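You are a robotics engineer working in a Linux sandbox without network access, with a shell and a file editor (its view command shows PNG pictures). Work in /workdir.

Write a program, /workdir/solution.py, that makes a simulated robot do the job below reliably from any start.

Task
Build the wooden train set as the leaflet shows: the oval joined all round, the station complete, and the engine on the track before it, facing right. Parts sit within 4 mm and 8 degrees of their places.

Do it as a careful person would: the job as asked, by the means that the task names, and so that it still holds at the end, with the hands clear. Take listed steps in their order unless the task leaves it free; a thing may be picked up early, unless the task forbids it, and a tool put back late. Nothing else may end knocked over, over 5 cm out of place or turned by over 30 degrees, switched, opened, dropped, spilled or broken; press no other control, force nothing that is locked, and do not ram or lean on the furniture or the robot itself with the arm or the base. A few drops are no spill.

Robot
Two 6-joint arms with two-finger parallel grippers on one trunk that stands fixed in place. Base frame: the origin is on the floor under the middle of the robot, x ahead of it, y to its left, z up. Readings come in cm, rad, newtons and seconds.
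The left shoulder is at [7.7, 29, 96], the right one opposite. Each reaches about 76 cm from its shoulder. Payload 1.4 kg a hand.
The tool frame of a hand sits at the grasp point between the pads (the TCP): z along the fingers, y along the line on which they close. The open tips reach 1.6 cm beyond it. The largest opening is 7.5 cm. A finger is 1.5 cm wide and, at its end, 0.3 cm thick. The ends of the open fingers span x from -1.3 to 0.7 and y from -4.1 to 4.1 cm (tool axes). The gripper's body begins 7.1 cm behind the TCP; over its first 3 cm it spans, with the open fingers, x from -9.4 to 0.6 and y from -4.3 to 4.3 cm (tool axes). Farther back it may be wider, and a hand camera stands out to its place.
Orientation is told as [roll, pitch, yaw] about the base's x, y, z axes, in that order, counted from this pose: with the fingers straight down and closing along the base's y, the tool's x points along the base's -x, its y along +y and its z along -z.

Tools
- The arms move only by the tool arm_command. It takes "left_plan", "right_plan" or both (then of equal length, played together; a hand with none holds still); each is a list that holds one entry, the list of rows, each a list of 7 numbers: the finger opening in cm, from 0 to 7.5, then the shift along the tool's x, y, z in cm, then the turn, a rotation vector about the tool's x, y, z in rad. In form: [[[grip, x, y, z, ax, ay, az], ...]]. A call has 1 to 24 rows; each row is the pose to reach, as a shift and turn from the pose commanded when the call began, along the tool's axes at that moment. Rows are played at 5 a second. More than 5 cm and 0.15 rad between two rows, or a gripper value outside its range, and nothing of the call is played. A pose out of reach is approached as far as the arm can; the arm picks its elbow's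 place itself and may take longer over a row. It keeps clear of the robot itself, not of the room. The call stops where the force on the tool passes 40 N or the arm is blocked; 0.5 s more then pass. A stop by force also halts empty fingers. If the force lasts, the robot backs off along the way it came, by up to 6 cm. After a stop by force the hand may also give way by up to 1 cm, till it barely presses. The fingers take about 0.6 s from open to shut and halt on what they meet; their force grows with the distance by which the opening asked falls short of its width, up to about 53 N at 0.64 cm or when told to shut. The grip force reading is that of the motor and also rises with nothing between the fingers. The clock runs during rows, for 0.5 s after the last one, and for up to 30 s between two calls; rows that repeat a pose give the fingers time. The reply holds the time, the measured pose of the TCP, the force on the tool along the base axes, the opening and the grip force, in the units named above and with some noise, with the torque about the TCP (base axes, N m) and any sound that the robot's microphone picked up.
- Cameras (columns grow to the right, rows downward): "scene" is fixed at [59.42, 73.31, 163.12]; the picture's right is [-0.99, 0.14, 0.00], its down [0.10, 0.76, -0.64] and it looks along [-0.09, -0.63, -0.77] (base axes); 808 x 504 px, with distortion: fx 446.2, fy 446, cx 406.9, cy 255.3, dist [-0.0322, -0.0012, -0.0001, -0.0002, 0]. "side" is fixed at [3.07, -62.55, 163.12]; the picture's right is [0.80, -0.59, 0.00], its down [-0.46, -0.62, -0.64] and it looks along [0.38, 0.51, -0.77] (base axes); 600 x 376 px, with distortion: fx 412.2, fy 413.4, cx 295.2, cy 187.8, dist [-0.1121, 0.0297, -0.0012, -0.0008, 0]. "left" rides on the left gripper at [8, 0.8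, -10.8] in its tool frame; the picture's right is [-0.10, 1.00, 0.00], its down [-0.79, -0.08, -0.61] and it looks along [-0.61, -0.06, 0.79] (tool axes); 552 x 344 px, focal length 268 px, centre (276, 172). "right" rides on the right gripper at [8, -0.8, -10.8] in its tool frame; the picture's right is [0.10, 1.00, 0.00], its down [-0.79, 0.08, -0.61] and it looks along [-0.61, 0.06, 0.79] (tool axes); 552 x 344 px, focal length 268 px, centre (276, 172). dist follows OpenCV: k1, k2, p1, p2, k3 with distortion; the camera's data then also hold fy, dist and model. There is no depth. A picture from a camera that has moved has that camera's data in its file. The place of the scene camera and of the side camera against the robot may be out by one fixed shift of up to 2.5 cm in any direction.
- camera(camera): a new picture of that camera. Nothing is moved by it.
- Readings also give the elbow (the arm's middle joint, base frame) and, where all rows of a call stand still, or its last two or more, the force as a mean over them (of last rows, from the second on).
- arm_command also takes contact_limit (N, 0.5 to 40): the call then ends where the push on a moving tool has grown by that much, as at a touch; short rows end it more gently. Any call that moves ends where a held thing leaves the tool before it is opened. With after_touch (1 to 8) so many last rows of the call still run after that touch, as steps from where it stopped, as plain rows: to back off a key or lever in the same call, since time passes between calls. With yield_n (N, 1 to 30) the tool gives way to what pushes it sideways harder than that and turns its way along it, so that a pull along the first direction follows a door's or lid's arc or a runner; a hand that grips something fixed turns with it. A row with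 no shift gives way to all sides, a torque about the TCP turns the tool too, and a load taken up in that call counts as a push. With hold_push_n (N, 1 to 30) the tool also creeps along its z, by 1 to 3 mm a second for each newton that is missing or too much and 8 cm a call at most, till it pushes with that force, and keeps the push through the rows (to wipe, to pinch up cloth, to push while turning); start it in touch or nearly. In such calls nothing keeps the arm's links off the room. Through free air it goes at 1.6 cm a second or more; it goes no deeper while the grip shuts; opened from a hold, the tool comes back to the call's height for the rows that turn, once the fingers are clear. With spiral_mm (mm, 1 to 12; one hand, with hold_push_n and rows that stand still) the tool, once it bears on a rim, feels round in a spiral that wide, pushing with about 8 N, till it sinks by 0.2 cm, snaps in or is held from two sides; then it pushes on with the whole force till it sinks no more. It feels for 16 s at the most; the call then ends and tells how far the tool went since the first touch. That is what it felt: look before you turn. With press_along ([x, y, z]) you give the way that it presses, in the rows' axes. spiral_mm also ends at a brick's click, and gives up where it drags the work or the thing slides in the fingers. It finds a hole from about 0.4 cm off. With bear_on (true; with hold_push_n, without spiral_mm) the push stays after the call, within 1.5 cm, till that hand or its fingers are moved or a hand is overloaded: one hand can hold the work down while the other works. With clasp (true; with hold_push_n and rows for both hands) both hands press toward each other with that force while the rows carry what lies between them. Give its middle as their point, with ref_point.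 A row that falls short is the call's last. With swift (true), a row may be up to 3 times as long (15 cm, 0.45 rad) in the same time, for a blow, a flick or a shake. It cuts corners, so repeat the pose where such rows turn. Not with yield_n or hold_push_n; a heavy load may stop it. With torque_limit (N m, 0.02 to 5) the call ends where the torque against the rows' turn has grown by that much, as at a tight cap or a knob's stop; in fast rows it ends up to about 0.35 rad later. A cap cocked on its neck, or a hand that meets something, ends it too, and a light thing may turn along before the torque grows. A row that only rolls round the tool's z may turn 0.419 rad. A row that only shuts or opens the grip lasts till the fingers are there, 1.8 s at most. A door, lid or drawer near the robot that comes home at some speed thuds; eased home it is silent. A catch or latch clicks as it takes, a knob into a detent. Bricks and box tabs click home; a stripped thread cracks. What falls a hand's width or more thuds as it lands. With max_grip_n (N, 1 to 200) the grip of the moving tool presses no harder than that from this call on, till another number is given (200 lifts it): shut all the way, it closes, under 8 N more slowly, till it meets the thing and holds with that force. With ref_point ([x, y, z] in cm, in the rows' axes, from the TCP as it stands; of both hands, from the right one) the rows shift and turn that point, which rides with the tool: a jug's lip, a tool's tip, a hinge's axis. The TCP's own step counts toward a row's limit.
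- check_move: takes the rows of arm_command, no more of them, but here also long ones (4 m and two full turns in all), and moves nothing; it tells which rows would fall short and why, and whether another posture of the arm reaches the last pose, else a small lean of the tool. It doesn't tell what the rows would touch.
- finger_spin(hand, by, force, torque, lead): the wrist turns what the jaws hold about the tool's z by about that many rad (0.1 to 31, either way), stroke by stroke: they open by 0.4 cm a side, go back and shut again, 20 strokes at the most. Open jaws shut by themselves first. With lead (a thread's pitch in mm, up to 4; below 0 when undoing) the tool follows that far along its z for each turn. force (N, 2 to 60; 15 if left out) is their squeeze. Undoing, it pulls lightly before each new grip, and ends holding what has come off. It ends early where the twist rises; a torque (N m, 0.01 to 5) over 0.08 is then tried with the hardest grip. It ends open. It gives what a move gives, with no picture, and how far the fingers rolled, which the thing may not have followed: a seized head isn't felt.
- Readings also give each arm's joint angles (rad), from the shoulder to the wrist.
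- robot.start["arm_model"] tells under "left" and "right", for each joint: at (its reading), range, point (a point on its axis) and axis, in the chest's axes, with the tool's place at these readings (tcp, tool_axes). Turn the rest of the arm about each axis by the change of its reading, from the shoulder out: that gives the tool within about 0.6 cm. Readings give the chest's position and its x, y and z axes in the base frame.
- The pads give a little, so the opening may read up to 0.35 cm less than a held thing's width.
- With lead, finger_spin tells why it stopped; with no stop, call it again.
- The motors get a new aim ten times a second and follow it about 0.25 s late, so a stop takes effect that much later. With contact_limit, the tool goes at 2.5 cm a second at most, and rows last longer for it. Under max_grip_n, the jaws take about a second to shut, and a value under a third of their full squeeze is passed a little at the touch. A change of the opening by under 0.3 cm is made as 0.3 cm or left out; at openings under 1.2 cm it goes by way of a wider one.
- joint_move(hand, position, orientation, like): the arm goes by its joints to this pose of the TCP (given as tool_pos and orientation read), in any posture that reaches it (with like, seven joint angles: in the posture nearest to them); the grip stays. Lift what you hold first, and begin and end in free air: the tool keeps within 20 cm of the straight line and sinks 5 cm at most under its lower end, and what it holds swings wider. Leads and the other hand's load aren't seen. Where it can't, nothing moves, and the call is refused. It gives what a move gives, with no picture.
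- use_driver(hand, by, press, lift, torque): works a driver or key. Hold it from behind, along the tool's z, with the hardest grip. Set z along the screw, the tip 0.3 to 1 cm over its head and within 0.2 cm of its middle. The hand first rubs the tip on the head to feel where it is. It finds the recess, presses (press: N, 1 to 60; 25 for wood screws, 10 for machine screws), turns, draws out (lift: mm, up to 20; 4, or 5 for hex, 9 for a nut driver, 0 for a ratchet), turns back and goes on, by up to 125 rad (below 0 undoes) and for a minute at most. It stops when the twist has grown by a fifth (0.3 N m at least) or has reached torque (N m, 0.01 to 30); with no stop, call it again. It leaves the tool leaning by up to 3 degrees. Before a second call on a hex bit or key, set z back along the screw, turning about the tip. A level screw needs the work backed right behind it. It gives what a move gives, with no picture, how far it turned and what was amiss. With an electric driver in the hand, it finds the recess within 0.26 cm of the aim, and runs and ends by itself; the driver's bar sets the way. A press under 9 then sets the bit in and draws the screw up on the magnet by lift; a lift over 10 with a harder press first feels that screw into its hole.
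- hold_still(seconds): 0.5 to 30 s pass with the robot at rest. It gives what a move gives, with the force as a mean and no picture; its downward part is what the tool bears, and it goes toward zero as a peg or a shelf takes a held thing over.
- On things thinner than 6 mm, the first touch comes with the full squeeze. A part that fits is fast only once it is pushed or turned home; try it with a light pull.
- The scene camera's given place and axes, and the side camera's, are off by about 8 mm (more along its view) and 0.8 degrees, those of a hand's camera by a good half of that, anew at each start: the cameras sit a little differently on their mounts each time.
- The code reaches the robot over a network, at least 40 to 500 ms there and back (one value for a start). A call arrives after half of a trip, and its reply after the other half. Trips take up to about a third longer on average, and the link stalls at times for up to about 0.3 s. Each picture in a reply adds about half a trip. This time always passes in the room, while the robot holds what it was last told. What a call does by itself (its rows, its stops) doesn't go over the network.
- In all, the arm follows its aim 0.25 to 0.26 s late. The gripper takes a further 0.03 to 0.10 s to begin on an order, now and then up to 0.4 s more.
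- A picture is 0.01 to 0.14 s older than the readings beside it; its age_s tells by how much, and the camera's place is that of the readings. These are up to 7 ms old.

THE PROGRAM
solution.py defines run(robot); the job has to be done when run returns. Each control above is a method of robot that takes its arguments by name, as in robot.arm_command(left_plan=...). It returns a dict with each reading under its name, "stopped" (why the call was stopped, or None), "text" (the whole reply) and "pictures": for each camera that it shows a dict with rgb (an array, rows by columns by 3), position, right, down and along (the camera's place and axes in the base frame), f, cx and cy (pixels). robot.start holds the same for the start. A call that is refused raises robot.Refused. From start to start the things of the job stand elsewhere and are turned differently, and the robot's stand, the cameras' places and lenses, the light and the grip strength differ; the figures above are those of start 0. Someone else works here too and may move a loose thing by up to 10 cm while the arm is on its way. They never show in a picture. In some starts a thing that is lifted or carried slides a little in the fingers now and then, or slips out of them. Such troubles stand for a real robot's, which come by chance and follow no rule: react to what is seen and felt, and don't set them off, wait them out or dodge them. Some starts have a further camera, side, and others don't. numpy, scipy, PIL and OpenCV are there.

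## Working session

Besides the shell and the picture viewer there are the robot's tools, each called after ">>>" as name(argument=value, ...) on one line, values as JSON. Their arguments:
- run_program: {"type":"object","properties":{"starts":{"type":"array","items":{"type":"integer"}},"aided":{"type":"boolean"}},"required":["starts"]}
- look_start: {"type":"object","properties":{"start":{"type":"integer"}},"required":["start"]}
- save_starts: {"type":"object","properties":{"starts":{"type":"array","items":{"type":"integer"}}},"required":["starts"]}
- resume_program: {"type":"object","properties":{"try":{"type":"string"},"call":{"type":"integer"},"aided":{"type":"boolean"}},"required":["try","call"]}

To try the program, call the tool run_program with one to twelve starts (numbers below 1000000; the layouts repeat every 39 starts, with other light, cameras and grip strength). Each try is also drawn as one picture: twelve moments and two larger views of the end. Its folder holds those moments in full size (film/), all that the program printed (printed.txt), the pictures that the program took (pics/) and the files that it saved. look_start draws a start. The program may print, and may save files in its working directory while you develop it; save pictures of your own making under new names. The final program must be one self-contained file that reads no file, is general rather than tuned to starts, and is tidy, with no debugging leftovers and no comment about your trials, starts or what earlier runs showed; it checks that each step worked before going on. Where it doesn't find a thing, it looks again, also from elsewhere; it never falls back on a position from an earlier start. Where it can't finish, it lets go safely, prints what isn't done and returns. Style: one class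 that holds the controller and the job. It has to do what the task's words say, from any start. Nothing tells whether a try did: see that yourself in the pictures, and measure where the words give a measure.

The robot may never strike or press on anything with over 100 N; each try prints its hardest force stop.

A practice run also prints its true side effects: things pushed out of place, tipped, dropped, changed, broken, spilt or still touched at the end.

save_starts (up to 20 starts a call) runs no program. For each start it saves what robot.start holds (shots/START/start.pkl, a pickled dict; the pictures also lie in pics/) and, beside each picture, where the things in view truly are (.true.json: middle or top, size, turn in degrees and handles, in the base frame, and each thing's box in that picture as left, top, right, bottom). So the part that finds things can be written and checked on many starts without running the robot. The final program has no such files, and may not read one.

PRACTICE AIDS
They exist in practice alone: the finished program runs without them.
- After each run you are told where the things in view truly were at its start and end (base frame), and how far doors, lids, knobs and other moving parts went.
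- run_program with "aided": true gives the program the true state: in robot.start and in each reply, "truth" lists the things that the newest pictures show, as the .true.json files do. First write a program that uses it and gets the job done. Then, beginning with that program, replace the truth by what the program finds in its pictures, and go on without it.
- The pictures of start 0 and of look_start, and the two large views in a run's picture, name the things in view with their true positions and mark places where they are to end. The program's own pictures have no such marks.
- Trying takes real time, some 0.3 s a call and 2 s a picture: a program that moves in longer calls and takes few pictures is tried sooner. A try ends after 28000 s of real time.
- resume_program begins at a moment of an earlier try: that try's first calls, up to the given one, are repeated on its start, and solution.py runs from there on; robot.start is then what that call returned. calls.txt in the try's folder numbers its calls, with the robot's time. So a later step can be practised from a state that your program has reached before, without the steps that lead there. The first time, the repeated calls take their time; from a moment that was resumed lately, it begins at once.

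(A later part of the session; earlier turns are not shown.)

```bash
cd /workdir && cat src/50_class*
```

```text
# ---------------------------------------------------------------------------------------- the job

PART_SLOTS = 26
HOVER, SAFE_LEVEL, DRAG, STRAY, BLOCKED = 3.0, 8.5, 7.0, 0.24, 8.0
STATES = 60 + 6 * PART_SLOTS
# How far a part may be from where it is expected, if need be: tilt, turn, slide and rise. Only a
# camera that is near can tell the last of these.
SLACKS, NEAR = np.array([(0, 0, 0, 0), (0, 0.1, 0.6, 0), (0.06, 0.1, 0.6, 0.4)]), 30.0
# Where each hand looks from, the first place also being where it waits: x, y, z, yaw and tilt.
LOOKOUTS = ((25, 41, 21, 0, 0), (29, 42, 17, 0.9, 0.1), (42, 34, 16, 0.2, 0.35),
            (40, 17, 16, -0.5, 0.25), (26, 15, 19, -1.2, -0.1), (24, 25, 19, 1.1, 0))


class TrainBuilder:
    """The controller of both arms, its knowledge of the table, and the steps of the leaflet."""

    def __init__(self, robot):
        self.robot = robot
        self.parts = {}
        self.looks = 0
        self.hints, self.losses = [], []
        self.glimpses = []
        self.top, self.walls = np.ones(GRID, bool), np.zeros(GRID, np.float32)
        self.edge = self.site = None
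        self.random = np.random.default_rng(0)
        self.occupants = [None] * len(STEPS)
        self.tallies = Counter()
        self.covariance = np.zeros((STATES, STATES))
        self.arms = []
        for index, (name, side) in enumerate(SIDES.items()):
            rows = np.arange(30 * index, 30 * index + 30)
            self.covariance[rows, rows] = ERROR_SIGMA ** 2
            self.arms.append(Record(name=name, side=side, rows=rows, errors=ERROR_MEAN.copy(),
                                    joints=np.zeros(6), aim=None, opening=FULL_OPENING, width=0.0,
                                    held=None, firm=0.0, mount=None, cloth=CLOTH_COLOUR, view=None,
                                    snags=[]))

    # ------------------------------------------------------------------------------- the filter

    @staticmethod
    def joint_errors(arm, joints):
        sag = arm.errors[SAG] * joint_loads(arm.side, joints)
        return arm.errors[OFFSETS] + sag + arm.errors[PLAY]

    @staticmethod
    def base(arm):
        shoulder = shift(*SHOULDER * [1, arm.side, 1])
        return nudge(shoulder, arm.errors[BASE]) @ inverse(shoulder)

    def tool(self, arm, joints=None):
        """Where the tool of an arm truly is, now or at other joint readings."""
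        joints = arm.joints if joints is None else joints
        return self.base(arm) @ tool_at(arm.side, joints + self.joint_errors(arm, joints))

    def camera(self, arm, joints=None):
        return self.tool(arm, joints) @ arm.mount @ nudge(np.eye(4), arm.errors[MOUNT])

    def joints_for(self, arm, tool):
        """The joint readings at which the tool is truly at a pose, or at each of many."""
        joints = solve_joints(arm.side, inverse(self.base(arm)) @ tool)
        return joints - self.joint_errors(arm, joints if joints.ndim == 1 else arm.joints)

    def tool_twists(self, arm, origin):
        """How each state of the filter moves a point that rides on the tool."""
        frames = links(arm.side, arm.joints + self.joint_errors(arm, arm.joints))
        joints = twists_about(*joint_axes(arm.side, frames), origin)
        shoulder = shift(*SHOULDER * [1, arm.side, 1])
        twists = np.zeros((6, STATES))
        twists[:, arm.rows[:MOUNT.start]] = np.hstack(
            [joints, joints * joint_loads(arm.side, arm.joints), joints,
             frame_twists(shoulder, origin)])
        return twists

    def mount_twists(self, arm, origin):
        twists = np.zeros((6, STATES))
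        twists[:, arm.rows[MOUNT]] = frame_twists(self.camera(arm), origin)
        return twists

    def sight_twists(self, arm, part):
        """How each state of the filter moves a part against the camera of an arm."""
        origin = part.pose[:3, 3]
        return np.eye(STATES)[part.rows] - self.tool_twists(arm, origin) - self.mount_twists(arm, origin)

    def spread(self, twists):
        return twists @ self.covariance @ twists.T

    def measure(self, twists, noise, information, pull):
        """Takes in a measurement of some twists, given as information and pull."""
        common = self.covariance @ twists.T
        gain = common @ np.linalg.inv(np.eye(len(pull)) + information @ (twists @ common + noise))
        self.covariance -= gain @ information @ common.T
        self.covariance = (self.covariance + self.covariance.T) / 2
        change = gain @ pull
        for arm in self.arms:
            arm.errors += change[arm.rows]
        for part in self.parts.values():
            part.pose = nudge(part.pose, change[part.rows])

    def remap(self, rows, twists):
        """Replaces some states by a linear function of all."""
        self.covariance[rows] = twists @ self.covariance
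        self.covariance[:, rows] = self.covariance @ twists.T

    def loosen(self, part, tilt=0.0, yaw=0.0, slide=0.0, rise=0.0):
        self.covariance[part.rows, part.rows] += np.square([tilt, tilt, yaw, slide, slide, rise])

    def sense(self, arm, reply):
        """Takes in an arm's readings; what the hand holds goes with it."""
        joints = np.delete(reply[arm.name + "_joint angles"], 2)
        arm.width = reply[arm.name + "_width"]
        part, before = arm.held, self.tool(arm)
        if part:
            own = np.eye(STATES)[part.rows]
            self.remap(part.rows, own - self.tool_twists(arm, part.pose[:3, 3]))
        play, kept = arm.rows[PLAY], np.where(abs(joints - arm.joints) < 0.0005, 0.8, 0.0)
        self.remap(play, kept[:, None] * np.eye(STATES)[play])
        self.covariance[play, play] += (1 - kept ** 2) * JOINT_PLAY ** 2
        drift = arm.rows[OFFSETS]
        self.covariance[drift, drift] += OFFSET_DRIFT ** 2 * abs(joints - arm.joints).max()
        arm.errors[PLAY] *= kept
        arm.joints = joints
        if part:
            motion = self.tool(arm) @ inverse(before)
            part.pose = motion @ part.pose
            self.remap(part.rows, block_diag(motion[:3, :3], motion[:3, :3]) @ own
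                       + self.tool_twists(arm, part.pose[:3, 3]))
            self.loosen(part, 0.003, 0.002, 0.01, 0.01)

    def add_part(self, kind, shape, pose):
        free = [slot for slot in range(PART_SLOTS) if slot not in self.parts]
        slot = free[0] if free else min(self.parts, key=lambda key: self.parts[key].sightings)
        part = Record(kind=kind, shape=shape, pose=pose, slot=slot, seen=-1, missed=-1, sightings=0,
                      rows=np.arange(60 + 6 * slot, 66 + 6 * slot), resting=False, doubts=0,
                      lamps=0.0)
        self.parts[slot] = part
        self.remap(part.rows, np.zeros((6, STATES)))
        return part

    def forget(self, part):
        if self.known(part):
            del self.parts[part.slot]
            if part.sightings > 1:
                self.losses.append(carry(part.pose, [part.shape.centre])[0] * [1, 1, 0])

    def known(self, part):
        return self.parts.get(part.slot) is part

    def holder(self, part):
        return next((arm for arm in self.arms if arm.held is part), None)

    def rest(self, part, gate=14.0):
        """Takes a part to stand on the table, if that agrees with what is known of it."""
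        upright = flat(*part.pose[:2, 3], yaw_of(part.pose))
        track = self.standing([other for other in self.others(part) if other.shape.edges is not None])
        if clearance(track, upright, (part.shape.sole + part.shape.centre * [1, 1, 0]) / 2) < 0:
            return
        gap = twist_to(upright, part.pose)[[0, 1, 5]]
        twists = np.eye(STATES)[part.rows[[0, 1, 5]]]
        doubt = self.spread(twists) + variances(0.01, 0.01, 0.08)
        if gap @ np.linalg.solve(doubt, gap) < gate:
            information = np.linalg.inv(variances(0.002, 0.002, 0.01))
            self.measure(twists, 0, information, information @ gap)
            part.resting = True

    # ----------------------------------------------------------------------------------- seeing

    def view_of(self, arm, picture):
        """A hand camera's picture, balanced on the cloth and with the hand itself masked."""
        cloth = cloth_colour(picture["rgb"])
        arm.cloth = arm.cloth if cloth is None else cloth
        colour = cv2.GaussianBlur(picture["rgb"].astype(np.float32), (0, 0), 0.6)
        colour *= CLOTH_COLOUR / arm.cloth
        view = Record(pose=self.camera(arm), focal=picture["f"], colour=colour,
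                      centre=np.array([picture["cx"], picture["cy"]]) - 0.5,
                      labels=paint_labels(colour))
        hand = finger_solids(arm.width) + [palm_solid(arm.width)]
        view.hidden = grow(cover(view, hand, self.tool(arm)), 3)
        return view

    def find_mount(self, arm):
        """Finds where a hand's camera sits by the open fingers in its first picture."""
        start, picture = self.robot.start, self.robot.start["pictures"][arm.name]
        self.sense(arm, start)
        tool, camera = shift(*start[arm.name + "_tool_pos"]), shift(*picture["position"])
        tool[:3, :3] = Rotation.from_euler("xyz", start[arm.name + "_orientation"]).as_matrix()
        camera[:3, :3] = Rotation.from_matrix(
            np.c_[picture["right"], picture["down"], picture["along"]]).as_matrix()
        arm.mount = inverse(tool @ DOWN) @ camera
        view, tool = self.view_of(arm, picture), self.tool(arm)
        view.hidden[:] = np.arange(len(view.hidden))[:, None] > 1.25 * view.centre[1]
        fingers, twists = model(finger_solids(arm.width), BLACK), -self.mount_twists(arm, tool[:3, 3])
        fit = fit_model(view, fingers, tool, self.spread(twists), reach=30)
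        fit = fit and fit_model(view, fingers, tool, self.spread(twists), start=fit.pose, reach=6)
        if fit and fit.quality > 0.5:
            self.measure(twists, variances([0.004] * 3, [0.04] * 3), fit.information, fit.pull)

    def look(self, arm, widely=True):
        """Takes a picture with a hand's camera and brings the known parts up to date with it.
        Looking widely also takes in new ones."""
        picture = self.robot.camera(camera=arm.name)["pictures"][arm.name]
        arm.view = view = self.view_of(arm, picture)
        self.looks += 1
        eye = view.pose[:3, 3]
        for part in sorted(self.parts.values(), key=lambda part: (
                part.shape.edges is None, np.linalg.norm(part.pose[:3, 3] - eye))):
            self.track(arm, view, part)
        if self.site is not None and not arm.held:
            self.find_seated(arm, view)
        if widely or self.missing():
            self.detect(arm, view)
        if self.site is not None:
            self.take_stock()
        return view

    def screens(self, view, shape, pose, part=None):
        """The other parts that may hide some of a shape in a picture."""
        pixels = project(view, carry(pose, shape.points))
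        return [(other.shape.solids, other.pose) for other in self.parts.values()
                if other is not part and depth(view, other.pose[:3, 3]) > 3
                and (other.missed < self.looks or self.holder(other))
                and overlap_in_picture(pixels, project(view, carry(other.pose, other.shape.points)))]

    def track(self, arm, view, part):
        """Fits a known part in a picture; it is forgotten if it is plainly gone."""
        view.pose = self.camera(arm)
        shape, held = part.shape, self.holder(part)
        centre = carry(part.pose, [shape.centre])[0]
        distance, ray = depth(view, centre), centre - view.pose[:3, 3]
        steepness = 1 if shape.edges is None or held else -ray[2] / np.linalg.norm(ray)
        if (distance < 4 or np.linalg.norm(ray) > SIGHT or steepness < min(0.3, distance / 70)
                or abs(project(view, centre) / view.centre - 1).max() > 1.6):
            return
        others = self.screens(view, shape, part.pose, part)
        sight = in_sight(view, model_edges(view, shape, part.pose)[0], others).mean()
        if sight < (0.45 if distance > 25 else 0.25 if shape.edges is None else 0.15):
            return
        seated = any(part is other for other in self.occupants)
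        slacks = SLACKS[:3 if distance < NEAR and steepness > 0.45 else 2]
        if sight < 0.35 or seated and part.kind in TOPPLED:
            slacks = SLACKS[:1]
        if len(slacks) == 3 and not (part.resting or held or seated):
            self.loosen(part, 0.03, 0, 0, 0.1)
        twists, scale = self.sight_twists(arm, part), view.focal / distance
        blur, stretch = (2 / scale, 0.02) if shape.edges is None else (1 / scale, 0.003)
        noise = block_diag(0.005 * blur ** 2 * np.eye(3),
                           0.08 * blur ** 2 * np.eye(3) + stretch ** 2 * np.outer(ray, ray))
        least = 0.5 if held or part.kind == "station" else 0.6 if shape.edges is None else 0.7
        fit, overlap = refit(view, shape, part.pose, self.spread(twists) + noise, others, slacks, least)
        if fit:
            self.loosen(part, *fit.slack)
            part.resting &= not fit.slack[0]
            self.measure(twists, noise, fit.information, fit.pull)
            part.seen, part.quality = self.looks, fit.quality
            part.sightings += 1
            if not part.resting and not held:
                self.rest(part)
            if shape is MODELS["signal"] and not held:
                self.find_lamps(view, part, fit.pose, others)
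        else:
            part.missed = self.looks
            if sight > 0.6 and steepness > 0.3 and overlap < (0.08 if seated else 0.35) and not held:
                self.forget(part)

    def find_lamps(self, view, signal, pose, others):
        """Weighs up which two faces of the signal bear the lamps, and turns its model to suit."""
        faces = pose @ turn(2, np.arange(4) * PI / 2)
        lamps = carry(faces, [RED_LAMP])[:, 0]
        toward = view.pose[:3, 3] - lamps
        distances = np.linalg.norm(toward, axis=1)
        facing = -(faces[:, :3, 1] * toward).sum(1) / distances
        red = lookup(view.colour @ PAINT_MIX[RED], project(view, lamps), 0) > 35
        clear = in_sight(view, lamps, others) & (facing > 0.3)
        signal.lamps += (clear * np.where(red, 2, -1) * facing * 20 / distances) @ [1, -1, 1, -1]
        if signal.lamps < 0:
            signal.pose = signal.pose @ turn(2, -np.copysign(PI / 2, signal.pose[0, 0]))
            signal.lamps *= -1

    def find_seated(self, arm, view):
        """Looks in the seats of finished steps for parts that have been lost from sight."""
        for step, part in zip(STEPS, self.occupants):
            pose = self.site @ step.pose
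            if (self.tallies["done", step.index] and (not part or part.missed == self.looks)
                    and 4 < depth(view, pose[:3, 3]) < NEAR + 10):
                others = [screen for screen in self.screens(view, step.shape, pose)
                          if screen[0] is not step.shape.solids
                          or np.linalg.norm(screen[1][:3, 3] - pose[:3, 3]) > 3.5]
                fit = refit(view, step.shape, pose, SEAT_SPREAD, others, SLACKS[:1], 0.75)[0]
                if fit and fit.sight > 0.5:
                    self.enrol(arm, view, step.kind, step.shape, fit.pose)

    def explained(self, view, key):
        """The pixels in which no new part of a paint is to be sought. One that has gone astray
        during the work may lie on the track or the platform."""
        astray = self.site is not None and key in [MODELS[kind].key for kind in self.missing()]
        mask = view.hidden.copy()
        for part in self.parts.values():
            if (part.missed < self.looks or self.holder(part)) and depth(view, part.pose[:3, 3]) > 3:
                solids = [body for body in part.shape.solids
                          if not astray or body.paint == key or body.paint not in (WOOD, BLUE)]
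                mask |= grow(cover(view, solids, part.pose), 2)
        return mask

    def detect(self, arm, view):
        """Adds the parts that a picture shows and that are not yet known."""
        view.pose = self.camera(arm)
        for key in (BLUE, WOOD, RED, YELLOW, LEAF, WHITE):
            known = self.explained(view, key)
            mask = ((view.labels == key) & ~known).astype(np.uint8)
            mask = cv2.morphologyEx(mask, cv2.MORPH_OPEN, np.ones((2, 2), np.uint8), anchor=(0, 0))
            if key == WHITE:
                mask = cv2.morphologyEx(mask, cv2.MORPH_TOPHAT, np.ones((27, 27), np.uint8))
            ground = (view.labels == CLOTH) | known ^ self.explained(view, None)
            for blob in blobs(mask, ground, known):
                place = at_height(view, blob.centre, 1.5)
                if self.identify(arm, view, (view.labels == key) & ~known, key, blob):
                    view.pose = self.camera(arm)
                    known = self.explained(view, key)
                elif blob.area * (depth(view, place) / view.focal) ** 2 > 2:
                    self.hints.append(place)

    def identify(self, arm, view, mask, key, blob):
        """Tries each kind of part of a paint, turned all ways, on a patch of that paint."""
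        shapes, grounds = list(MODELS.items()), [0.0]
        if self.site is not None:
            shapes += [(kind, TOPPLED[kind]) for kind in self.missing() if kind in TOPPLED]
            chart = widen(self.standing(), 1.0)
            grounds += [top for top in (TRACK_TOP, PLATFORM_TOP)
                        if abs(chart[cells(at_height(view, blob.centre, top + 1))] - top) < 0.3]
        best = Record(merit=0.0)
        for (kind, shape), ground in product(shapes, grounds):
            for pose in guess_poses(view, shape, mask, blob, ground) if shape.key == key else ():
                fit, others = Record(pose=pose), self.screens(view, shape, pose)
                for reach in (8, 5, 3):
                    fit = fit and fit_model(view, shape, pose, GUESS_SPREAD, others, fit.pose, reach)
                if fit and fit.quality > 0.7 and (
                        fit.sight > 0.55 and fit.matches > 25 or kind == "station" and fit.matches > 120):
                    overlap = match_template(view, shape, fit.pose, mask, 0)[0]
                    merit = fit.quality + overlap + 0.3 * fit.sight - 0.01 * fit.surprise
                    if overlap > 0.5 and merit > best.merit:
                        best = Record(merit=merit, pose=fit.pose, kind=kind, shape=shape)
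        return self.enrol(arm, view, best.kind, best.shape, best.pose) if best.merit else None

    def enrol(self, arm, view, kind, shape, pose):
        """Takes in a part that a picture shows, in place of older notions of what is there."""
        for other in list(self.parts.values()):
            gap = np.linalg.norm(carry(other.pose, [other.shape.centre]) - carry(pose, [shape.centre]))
            kinds, same = (kind, other.kind), other.shape.key == shape.key
            if np.linalg.norm(other.pose[:3, 3] - pose[:3, 3]) < 3.5 or same and gap < 3.5:
                if (kinds == ("straight", "station") or same and self.holder(other)
                        or kind == other.kind and other.seen == self.looks and gap < 1.2):
                    return None
                if kinds == ("station", "straight") or same and other.seen < self.looks:
                    self.forget(other)
        part, (x, y) = self.add_part(kind, shape, pose), pose[:2, 3]
        if shape.folds == ROUND:
            part.pose = pose @ turn(2, np.arctan2(y - np.sign(y) * SHOULDER[1], x - SHOULDER[0])
                                    - yaw_of(pose))
        elif shape is MODELS["signal"]:
            part.pose = pose @ turn(2, wrap(yaw_of(pose), PI / 2) - PI / 2 - yaw_of(pose))
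        self.remap(part.rows, self.tool_twists(arm, pose[:3, 3]))
        self.loosen(part, 0.05, 0.1, 0.5, 0.5)
        if depth(view, pose[:3, 3]) > NEAR:
            self.rest(part, np.inf)
        self.track(arm, view, part)
        if part.seen < self.looks:
            self.forget(part)
            return None
        return part

    # ----------------------------------------------------------------------------------- moving

    def play(self, arm, aims, pace=1.0):
        """Commands an arm through some joint angles, in rows as long as they may be."""
        rows = [arm.aim]
        for aim in aims:
            tools = tool_at(arm.side, np.linspace(rows[-1], aim, 11))
            steps = inverse(tools[:-1]) @ tools[1:]
            length = max(np.linalg.norm(steps[:, :3, 3], axis=1).max() / 4.5,
                         Rotation.from_matrix(steps[:, :3, :3]).magnitude().max() / 0.135)
            rows += list(np.linspace(rows[-1], aim, int(10 * length / pace) + 2)[1:])
        for first in range(1, len(rows), 20):
            batch = np.array(rows[first:first + 20])
            steps = inverse(tool_at(arm.side, arm.aim)) @ tool_at(arm.side, batch)
            plan = np.c_[np.full(len(batch), arm.opening), steps[:, :3, 3],
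                         Rotation.from_matrix(steps[:, :3, :3]).as_rotvec()]
            reply = self.robot.arm_command(**{arm.name + "_plan": [plan.tolist()]})
            self.sense(arm, reply)
            arm.aim = batch[-1]
            if reply["stopped"] or abs(arm.aim - arm.joints).max() > 0.15:
                arm.aim = arm.joints
                raise RuntimeError(f"the {arm.name} arm was stopped: {reply['stopped']}")

    def follow(self, arm, path, pace=1.0):
        """Moves an arm through joint readings; the commands lead them by the joints' friction."""
        changes = np.diff([arm.joints] + list(path), axis=0)
        aims = list(path + DEAD_BAND * np.tanh(changes / 0.0035))
        self.play(arm, aims + aims[-1:] * (3 if aims[-1][2] < BENT_ELBOW else 0), pace)

    def jump(self, arm, joints):
        """Sends an arm through free air to joint angles, after which its command is known."""
        tool = tool_at(arm.side, joints)
        self.sense(arm, self.robot.joint_move(
            hand=arm.name, position=(tool[:3, 3] + [0, 0, TABLE_HEIGHT]).tolist(),
            orientation=Rotation.from_matrix((tool @ DOWN)[:3, :3]).as_euler("xyz").tolist(),
            like=np.insert(joints, 2, 0).tolist()))
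        arm.aim = joints

    def grip(self, arm, opening):
        arm.opening = opening
        self.play(arm, [arm.aim] * 2)

    @staticmethod
    def lookout(arm, index):
        x, y, z, yaw, tilt = LOOKOUTS[index]
        tool = shift(x, arm.side * y, z) @ turn(2, arm.side * yaw) @ turn(1, -tilt) @ DOWN
        return solve_joints(arm.side, tool)

    def survey(self):
        """Looks over the table with both hands, charts it and picks the site for the oval."""
        for arm in self.arms:
            self.jump(arm, self.lookout(arm, 0))
        for arm in self.arms:
            self.grip(arm, 0.0)
            for index in (5, 4, 3, 2, 1, 0):
                self.follow(arm, [self.lookout(arm, index)])
                self.glimpse(arm)
        self.chart_table()
        self.search()
        self.choose_site()

    def glimpse(self, arm):
        """Looks, and keeps the cloth in the picture for the chart of the table."""
        view = self.look(arm)
        self.glimpses.append(Record(arm=arm, joints=arm.joints, focal=view.focal, centre=view.centre,
                                    cloth=~grow((view.labels != CLOTH) | view.hidden, 1)))

    def chart_table(self):
        """Charts the open table top, the frame of its near edge, and what stands round it."""
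        cloth = relief((part.shape, part.pose) for part in self.parts.values()) > 0
        for glimpse in self.glimpses:
            glimpse.pose = self.camera(glimpse.arm, glimpse.joints)
            cloth |= seen_from_above(glimpse, glimpse.cloth)
        cloth = grow(~grow(~cloth, 3), 3)
        self.top = ~grow(~grow(cloth, 24), 24)
        places = np.stack(np.indices(GRID), -1) * CELL + CORNER
        yaws = np.radians(np.arange(-35, 35, 0.5))
        frames = turn(2, yaws)[:, :2, :2]
        bounds = np.percentile(places[::4, ::4][self.top[::4, ::4]] @ frames, (1, 99), axis=1)
        best = ((bounds[1] - bounds[0]) @ [1, 0.5]).argmin()
        ahead, aside = np.moveaxis(places @ frames[best], -1, 0)
        near, right, left = bounds[0, best, 0], bounds[0, best, 1], bounds[1, best, 1]
        self.edge = flat(near / np.cos(yaws[best]), 0, yaws[best])
        walls = ~self.top & (ahead > near + 25) & (aside > right + 3) & (aside < left - 3)
        self.walls = np.float32(40) * (walls | (aside < right - 7))
```

```bash
cd /workdir && sed -n 1,380p src/60_work*
```

```text
    def inspect(self, point, facing=(0, 0, 1)):
        """Has the better placed free hand look at a point that faces some way. It does so from a
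        new side each time."""
        best = Record(cost=np.inf)
        for arm in [arm for arm in self.arms if not arm.held]:
            x, y, z, yaw, tilt = self.random.uniform((-32, -28, 12, -1.7, -0.2),
                                                     (12, 28, 20, 1.7, 0.7), (1500, 5)).T
            x, y = x + point[0], y + point[1]
            tools = (shift(x, y, z) @ turn(2, yaw + np.arctan2(y - arm.side * SHOULDER[1], x))
                     @ turn(1, -tilt) @ DOWN)
            cameras = tools @ inverse(self.tool(arm)) @ self.camera(arm)
            local = carry(inverse(cameras), [point])[:, 0]
            pixels = arm.view.focal * local[:, :2] / np.maximum(local[:, 2:], 1) + arm.view.centre
            hidden = grow(np.pad(arm.view.hidden[1:-1, 1:-1], 1, constant_values=True), 45)
            costs = (2 * np.linalg.norm(local, axis=1) - (cameras[:, :3, 3] - point) @ facing
                     + 0.3 * np.maximum(0, -arm.side * y))
            joints = self.joints_for(arm, tools)
            able = ((joint_room(joints) > 0.15) & (body_room(arm.side, joints) > 2.4)
                    & ~lookup(hidden, pixels, True))
            able[able] = clearance(widen(self.walls, 3), tools[able], hand_points(arm.width)) > 0
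            costs[~able] = np.inf
            if costs.min() < best.cost:
                best = Record(cost=costs.min(), arm=arm, tool=tools[costs.argmin()])
        if best.cost < np.inf:
            self.travel(best.arm, best.tool)
            self.look(best.arm)

    def find_front(self, signal):
        """Looks at the signal from the side till it is plain which faces bear the lamps."""
        for face in range(4):
            if signal.lamps < 0.6 and self.known(signal):
                normal = -(signal.pose @ turn(2, face * PI / 2))[:3, 1]
                self.inspect(carry(signal.pose, [RED_LAMP])[0], 1.6 * normal)
                self.say("lamps", signal.lamps)  # dev

    def missing(self):
        kinds = [part.kind for part in self.parts.values()]
        return [kind for kind, shape in MODELS.items() if kinds.count(kind) < shape.count]

    def search(self):
        """Looks for missing parts: first where one was lost or something showed, then all over."""
        top = ~grow(~self.top, 10)
        grid = [np.array([x, y, 0.0]) for x in (28, 48, 66) for y in range(-54, 55, 18)]
        visited = self.losses[:-3:-1] * 2
        for point in visited:
            if self.missing():
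                self.inspect(point)
        while self.missing():
            explained = widen(self.standing(), 2) > 0
            hints = [hint for hint in self.hints[::-1] if not explained[cells(hint)]]
            points = [point for point in hints + grid if top[cells(point)] and point[0] < 84
                      and all(np.linalg.norm(point - other) > 7 for other in visited)]
            if not points:
                break
            visited.append(points[0])
            self.say("search", self.missing(), points[0])  # dev
            self.inspect(points[0])
        self.hints.clear()

    # ------------------------------------------------------------------------- room to move in

    def standing(self, parts=None):
        """A chart of the heights of some parts, or of all that are not in a hand."""
        if parts is None:
            parts = [part for part in self.parts.values() if not self.holder(part)]
        return relief((part.shape, part.pose) for part in parts)

    def others(self, part):
        return [other for other in self.parts.values() if other is not part]

    def obstacles(self, part):
        """Charts of what to keep off when moving a part, each with the price of not doing so."""
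        loose = {other.slot for other in self.loose()}
        movable = self.standing([other for other in self.others(part) if other.slot in loose])
        fixed = self.standing([other for other in self.others(part) if other.slot not in loose])
        fixed = np.maximum(fixed, widen(self.walls, 0.5))
        everything = np.maximum(fixed, movable)
        return [(widen(fixed, 0.25), np.inf), (widen(movable, 0.5), BLOCKED),
                (widen(everything, 0.75), 1.0), (widen(everything, 1.5), 0.4)]

    def tool_costs(self, arm, tools, opening, obstacles, costs):
        """Adds to costs how awkward it is for a hand to come down to each of some poses."""
        costs = costs + np.zeros(tools.shape[:-2])
        for height in (0, 1.5):
            able = np.isfinite(costs)
            joints = self.joints_for(arm, shift(z=height) @ tools[able])
            snags = sum(abs(joints - snag).max(1) < 0.25 for snag in arm.snags)
            costs[able] += awkwardness(arm.side, joints) + 0.8 * snags
        able = np.isfinite(costs)
        points = carry(tools[able], hand_points(opening))
        under = cells(points)
        for chart, price in obstacles:
            costs[able] += np.where((points[..., 2] < chart[under]).any(-1), price, 0)
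        return costs

    def seating_costs(self, arm, shape, poses, obstacles, costs=0.0):
        """The same for each seat of a part and each plain grip. The camera should look well down."""
        plain = shape.grasps[0]
        tools = poses[:, None] @ plain.grips
        costs = costs + 8 * np.maximum(np.arccos(-tools[..., 2, 2].clip(-1, 1)) - 0.4, 0)
        return self.tool_costs(arm, tools, plain.opening, obstacles, costs)

    def pick_costs(self, arm, part, way, obstacles):
        """The cost of each grip of a grasp, on a part where it lies."""
        poses, costs = part.pose @ way.swings, way.costs
        if way.skew:
            costs = costs + sum(np.where(clearance(chart, poses, part.shape.sole) < -0.1, price, 0)
                                for chart, price in obstacles)
            obstacles = obstacles + [(widen(self.standing([part]), 0.25), np.inf)]
        return self.tool_costs(arm, poses @ way.grips, way.opening, obstacles, costs)

    def plan(self, part, goals, obstacles, extra=None):
        """The easiest way to take a part straight to its seat or, given an extra cost for each,
        to one of some spots."""
        shape, best, holder = part.shape, Record(cost=np.inf, part=part), self.holder(part)
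        ways = shape.grasps[:1] if extra is None or holder else shape.grasps
        for way, arm in product(ways, [holder] if holder else self.arms):
            if holder:
                grips, costs = (inverse(part.pose) @ self.tool(arm))[None], np.zeros(1)
            else:
                grips, costs = way.grips, self.pick_costs(arm, part, way, obstacles)
            if extra is None and not holder:
                costs = self.seating_costs(arm, shape, goals, obstacles, costs)
            else:
                costs = costs + (0 if extra is None else extra[:, None])
                costs = self.tool_costs(arm, goals[:, None] @ grips, way.width + 1.4, obstacles,
                                        np.where(costs < best.cost, costs, np.inf))
            goal, grip = np.unravel_index(costs.argmin(), costs.shape)
            if costs[goal, grip] < best.cost:
                best = Record(cost=costs[goal, grip], part=part, arm=arm, goal=goals[goal], way=way,
                              grip=grips[grip], swing=way.swings[grip])
        return best

    def stopovers(self, part, shape, goals, obstacles, aside):
        """Free spots for a part in some shape, and the costs of going on from them to one of some
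        poses. A part that is put aside stays clear of the oval."""
        plain = shape.grasps[0]
        x, y, yaw = self.random.uniform((20, -55, -PI), (66, 55, PI), (4000, 3)).T
        near = carry(part.pose, [part.shape.centre])[0, :2, None]
        x[:48], y[:48] = near
        x[48:200], y[48:200] = near + self.random.normal(0, 6, (2, 152))
        spots = flat(x, y, yaw) @ shift(*-shape.centre[:2])
        taken = np.max([widen(self.standing(self.others(part)), 2.25), widen(self.walls, 6),
                        grow(~self.top, 10)], axis=0)
        oval = widen(relief((step.shape, self.site @ step.pose) for step in OVAL), 3.5)
        spots = spots[clearance(taken, spots, shape.sole) >= 0][:400]
        inside = clearance(oval, spots, shape.sole) < 0
        onward = np.full(len(spots), 12.0)
        for arm in self.arms:
            costs = self.seating_costs(arm, shape, goals, obstacles, plain.costs).min(0)
            easy = np.argsort(costs)[:24]
            costs = self.tool_costs(arm, spots[:, None] @ plain.grips[easy], plain.opening,
                                    obstacles, costs[easy])
            onward = np.minimum(onward, costs.min(1))
        ways = np.linalg.norm(spots[:, :3, 3] - part.pose[:3, 3], axis=1)
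        return spots, onward + np.where(inside, np.inf if aside else 0.3, 0) + 0.02 * ways

    def plan_stopover(self, part, goals, obstacles, aside):
        """The best way to a free spot. A toppled part is stood up there or, failing that, laid so
        that it can be."""
        spots, extra = self.stopovers(part, MODELS[part.kind], goals, obstacles, aside)
        if part.shape is not MODELS[part.kind]:
            spots = spots @ inverse(part.shape.upright)
            lying, more = self.stopovers(part, part.shape, spots[-100:], obstacles, aside)
            spots, extra = np.vstack([spots, lying]), np.r_[extra, more + 2]
        return self.plan(part, spots, obstacles, extra)

    def blocker(self, plan):
        """Another loose part that is in the way of a plan, if there is one."""
        part, way, swung = plan.part, plan.way, plan.part.pose @ plan.swing
        points = [carry(plan.goal @ plan.grip, hand_points(way.width + 1.4))]
        if not plan.arm.held:
            points.append(carry(swung @ plan.grip, hand_points(way.opening)))
        if way.skew:
            points.append(carry(swung, part.shape.sole) + [0, 0, 0.1])
        return next((other for other in self.loose() if other is not part and clearance(
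            widen(self.standing([other]), 0.5), np.eye(4), np.vstack(points)) < 0), None)

    def squatters(self, shape, poses, margin):
        """The loose parts that lie within a margin of where a shape is to go."""
        room = widen(relief((shape, pose) for pose in poses), margin) > 0
        return [part for part in self.loose()
                if not self.holder(part) and (room & (self.standing([part]) > 0)).any()]

    def reachable(self, arm, tools):
        """Joint readings for poses of the tool, or as near to them as the arm and the trunk allow."""
        joints = self.joints_for(arm, shift(np.arange(0, 6, 0.25)[:, None]) @ tools)
        first = np.minimum(body_room(arm.side, joints), BODY_GAP).argmax(0)
        return np.clip(joints[first, np.arange(len(tools))], JOINT_LOW + 0.02, JOINT_HIGH - 0.02)

    def straight_path(self, arm, start, goal):
        twist = twist_to(goal, start)
        count = int(max(np.linalg.norm(twist[3:]) / 2.5, np.linalg.norm(twist[:3]) / 0.12)) + 1
        return list(self.reachable(arm, np.array(
            [nudge(start, share * twist) for share in np.arange(1, count + 1) / count])))

    def glide(self, arm, tool, pace=1.0):
        self.follow(arm, self.straight_path(arm, self.tool(arm), tool), pace)

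    def travel(self, arm, goal):
        """Takes a hand up, over whatever is in the way and down to a pose. A load stays low."""
        if not np.allclose(goal, self.tool(arm, self.lookout(arm, 0))):
            self.park(self.arms[arm is self.arms[0]])
        start, points = self.tool(arm), hand_points(arm.width)
        if arm.held:
            points = np.vstack([points, carry(inverse(start) @ arm.held.pose, arm.held.shape.sole)])
        chart = widen(np.maximum(self.standing() + 1.5, self.walls), 2.0)
        best = Record(cost=np.inf)
        for level, inward in product((3.5, 5.5, 9, 11.5, 15)[0 if arm.held else 2:], (0, 7, 14)):
            ends = [shift(z=max(0, level - carry(tool, points)[:, 2].min())) @ tool
                    for tool in (start, goal)]
            pulls = [SHOULDER[:2] * [1, arm.side] - tool[:2, 3] for tool in ends]
            near = [shift(*pull * np.clip(np.linalg.norm(pull) - 28, 0, inward) / np.linalg.norm(pull))
                    @ tool for pull, tool in zip(pulls, ends)]
            way = self.reachable(arm, np.array([ends[0], *near, ends[1]]))
            joints = np.vstack([np.linspace(way[i], way[i + 1], count)
                                for i, count in enumerate((5, 30, 5))])
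            tools = self.base(arm) @ tool_at(arm.side, joints + self.joint_errors(arm, arm.joints))
            hits = (clearance(chart, tools, points) < 0) | (body_room(arm.side, joints) < 0.6)
            cost = hits.sum() + 0.02 * (level + inward)
            if cost < best.cost:
                best = Record(cost=cost, ends=ends, way=list(way[1:] if inward else way[3:]))
        self.say("travel hits", best.cost) if best.cost > 1 else None  # dev
        self.follow(arm, self.straight_path(arm, start, best.ends[0]) + best.way
                    + self.straight_path(arm, best.ends[1], goal))

    def park(self, arm):
        home = self.lookout(arm, 0)
        if abs(arm.joints - home).max() > 0.1:
            self.travel(arm, self.tool(arm, home))

    # ------------------------------------------------------------------------ taking and setting

    def sight(self, arm, part, widely=False):
        """Looks, and fails unless the picture shows a part."""
        self.look(arm, widely)
        if part.seen < self.looks:
            if not arm.held:
                self.forget(part)
            raise RuntimeError(f"the {part.kind} is not where it was expected")

    def confirm(self, part, planned):
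        """Fails if a part has turned out to be far from the pose that a plan was made for."""
        change = twist_to(part.pose, planned)
        if not self.known(part) or np.linalg.norm(change[3:]) > 2 or np.linalg.norm(change[:3]) > 0.3:
            raise RuntimeError(f"the {part.kind} is not where it was expected")

    def holding_at(self, arm, pose):
        """The pose of the tool that brings the part it holds to a pose."""
        return pose @ inverse(arm.held.pose) @ self.tool(arm)

    def pick(self, plan):
        """Closes the fingers on the part of a plan, looking on the way down."""
        arm, part, shape, planned = plan.arm, plan.part, plan.part.shape, plan.part.pose.copy()
        grip, arm.opening = plan.swing @ plan.grip, plan.way.opening
        top = carry(part.pose, shape.points)[:, 2].max()
        tips = carry(part.pose @ grip, [[0, 0, TIP]])[0, 2]
        self.travel(arm, shift(z=max(SAFE_LEVEL, top + 2.5) - tips) @ part.pose @ grip)
        self.look(arm)
        self.confirm(part, planned)
        self.glide(arm, shift(z=top + 0.8 - tips) @ part.pose @ grip)
        self.sight(arm, part)
        self.confirm(part, planned)
        for height in (top + 0.3 - tips, 0.0):
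            goal = shift(z=height) @ part.pose @ grip
            for _ in range(3):
                if np.linalg.norm(twist_to(goal, self.tool(arm))[3:]) > 0.17:
                    self.glide(arm, goal)
            off = twist_to(goal, self.tool(arm))
            if abs(off[3:] @ goal[:3, 1]) > 0.35 or np.linalg.norm(off[3:]) > 0.8:
                raise RuntimeError(f"the fingers do not get round the {part.kind}")
        self.note("grip", arm, part, self.tool(arm) @ inverse(grip))  # dev
        self.grip(arm, 0.0)
        if abs(arm.width - plan.way.width + 0.1) > 0.5:
            raise RuntimeError(f"the fingers did not close on the {part.kind} as they should")
        part.pose = part.pose @ plan.swing
        self.loosen(part, slide=abs(plan.way.skew))
        self.clamp(arm, part, plan.grip)

    def clamp(self, arm, part, grip):
        """Takes in that the fingers have centred a part and turned it square to them."""
        tool = self.tool(arm)
        self.loosen(part, 0.02, 0.1, 0.2, 0.02)
        select = block_diag(tool[:3, [0, 2]].T, tool[:3, 1])
        own = frame_twists(shift(*part.pose[:3, 3]), tool[:3, 3]) @ np.eye(STATES)[part.rows]
        gap = select @ twist_to(tool, part.pose @ grip)
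        information = np.linalg.inv(variances(0.015, 0.025, 0.06))
        self.measure(select @ (own - self.tool_twists(arm, tool[:3, 3])), 0, information,
                     information @ gap)
        arm.held, arm.firm, part.resting = part, arm.width, False

    def take(self, plan):
        """Gets the part of a plan into the hand and clear of the table."""
        if not plan.arm.held:
            self.pick(plan)
            self.glide(plan.arm, shift(z=HOVER) @ self.tool(plan.arm), 0.4)
            self.sight(plan.arm, plan.part)
            self.note("lifted", plan.arm, plan.part, self.tool(plan.arm) @ inverse(plan.grip))  # dev

    def release(self, arm, step=None):
        """Leaves the held part on the table or in the seat of a step: opens the fingers a little
        and takes them up."""
        part, arm.held = arm.held, None
        self.grip(arm, min(arm.width + 1.1, FULL_OPENING))
        top = carry(part.pose, part.shape.points)[:, 2].max()
        tips = carry(self.tool(arm), [[0, 0, TIP]])[0, 2]
        if step and step.entry == HOLE_DEPTH and self.occupants[0]:
            station = self.occupants[0]
            part.pose = shift(*(station.pose @ step.pose)[:3, 3]) @ turn(2, yaw_of(part.pose))
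            self.remap(part.rows, frame_twists(shift(*station.pose[:3, 3]), part.pose[:3, 3])
                       @ np.eye(STATES)[station.rows])
            self.loosen(part, 0.015, 0.04, 0.03, 0.02)
        else:
            part.pose = shift(z=(step.pose[2, 3] if step else 0) - part.pose[2, 3]) @ part.pose
            self.loosen(part, 0.02, 0.02, 0.08, 0.15)
        part.sightings, part.doubts = 1, 0
        self.losses.append(part.pose[:3, 3])
        self.jostle(part)
        self.glide(arm, shift(z=top + 1.5 - tips) @ self.tool(arm), 0.4)
        self.take_stock()
        self.look(arm)

    def jostle(self, part):
        """Allows for a part having pushed its neighbours a little."""
        for other in self.others(part):
            if np.linalg.norm(other.pose[:3, 3] - part.pose[:3, 3]) < 20:
                self.loosen(other, 0, 0.003 if other.kind == "station" else 0.006, 0.04)

    def set_down(self, plan):
        """Carries out a plan that ends with its part standing on the table."""
        arm, part, goal = plan.arm, plan.part, plan.goal
        self.take(plan)
        if goal[2, 2] < 0.5:
            goal, part.pose = goal @ part.shape.upright, part.pose @ part.shape.upright
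            part.shape = MODELS[part.kind]
        self.travel(arm, self.holding_at(arm, shift(z=2.0) @ goal))
        self.look(arm)
        if self.squatters(part.shape, [goal], 0.5):
            raise RuntimeError(f"the spot for the {part.kind} is taken")
        for _ in range(3):
            self.glide(arm, self.holding_at(arm, shift(z=-0.05) @ goal), 0.3)
            if carry(part.pose, part.shape.sole)[:, 2].min() < 0.1:
                break
        self.note("down", arm, part, goal)  # dev
        self.release(arm)

    def drag(self, part):
        """Draws a part that no grip reaches to an easier place, with shut fingers on its top."""
        obstacles, best = self.obstacles(part), Record(cost=np.inf)
        obstacles.append((np.full(GRID, 0.7), np.inf))
        points = carry(part.pose, part.shape.grasps[0].sites)
        points[:, 2] = self.standing([part])[cells(points)]
        ways = DRAG * turn(2, np.arange(24) * PI / 12)[:, :3, 0]
        swept = [shift(*share * ways.T) @ part.pose for share in (0.35, 0.7, 1)]
        crowding = sum(np.where(clearance(chart, poses, part.shape.sole) < -0.1, price, 0)
                       for (chart, price), poses in product(obstacles[:-1], swept))
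        for arm in self.arms:
            ease = np.linalg.norm((points.mean(0) + ways)[:, :2] - (38, 20 * arm.side), axis=1)
            way = ways[(ease + crowding).argmin()]
            yaw, tilt, roll = self.random.uniform((-PI, 0, -PI), (PI, 1.45, PI), (40000, 3)).T
            tools = (shift(*self.random.choice(points, len(yaw)).T) @ turn(2, yaw)
                     @ shift(0.4 * tilt, 0, 0.3) @ turn(1, -tilt) @ turn(2, roll) @ DOWN
                     @ shift(z=-TIP))
            costs = self.tool_costs(arm, tools, 0.0, obstacles, tilt + crowding.min())
            costs = self.tool_costs(arm, shift(*way) @ tools, 0.0, obstacles, costs)
            if costs.min() < best.cost:
                best = Record(cost=costs.min(), arm=arm, way=way, tool=tools[costs.argmin()])
        self.say("drag", part.kind, best.cost, best.cost < 99 and best.way)  # dev
        if best.cost == np.inf:
            self.forget(part)
            raise RuntimeError(f"the {part.kind} is out of reach")
        arm, planned, touch = best.arm, part.pose.copy(), inverse(part.pose) @ best.tool
        self.grip(arm, 0.0)
        self.travel(arm, shift(z=HOVER) @ best.tool)
        self.sight(arm, part)
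        self.confirm(part, planned)
        for height, pace in ((0.6, 1.0), (-0.7, 0.3)):
            self.glide(arm, shift(z=height) @ part.pose @ touch, pace)
        self.glide(arm, shift(*best.way - (0, 0, 0.7)) @ part.pose @ touch, 0.2)
```

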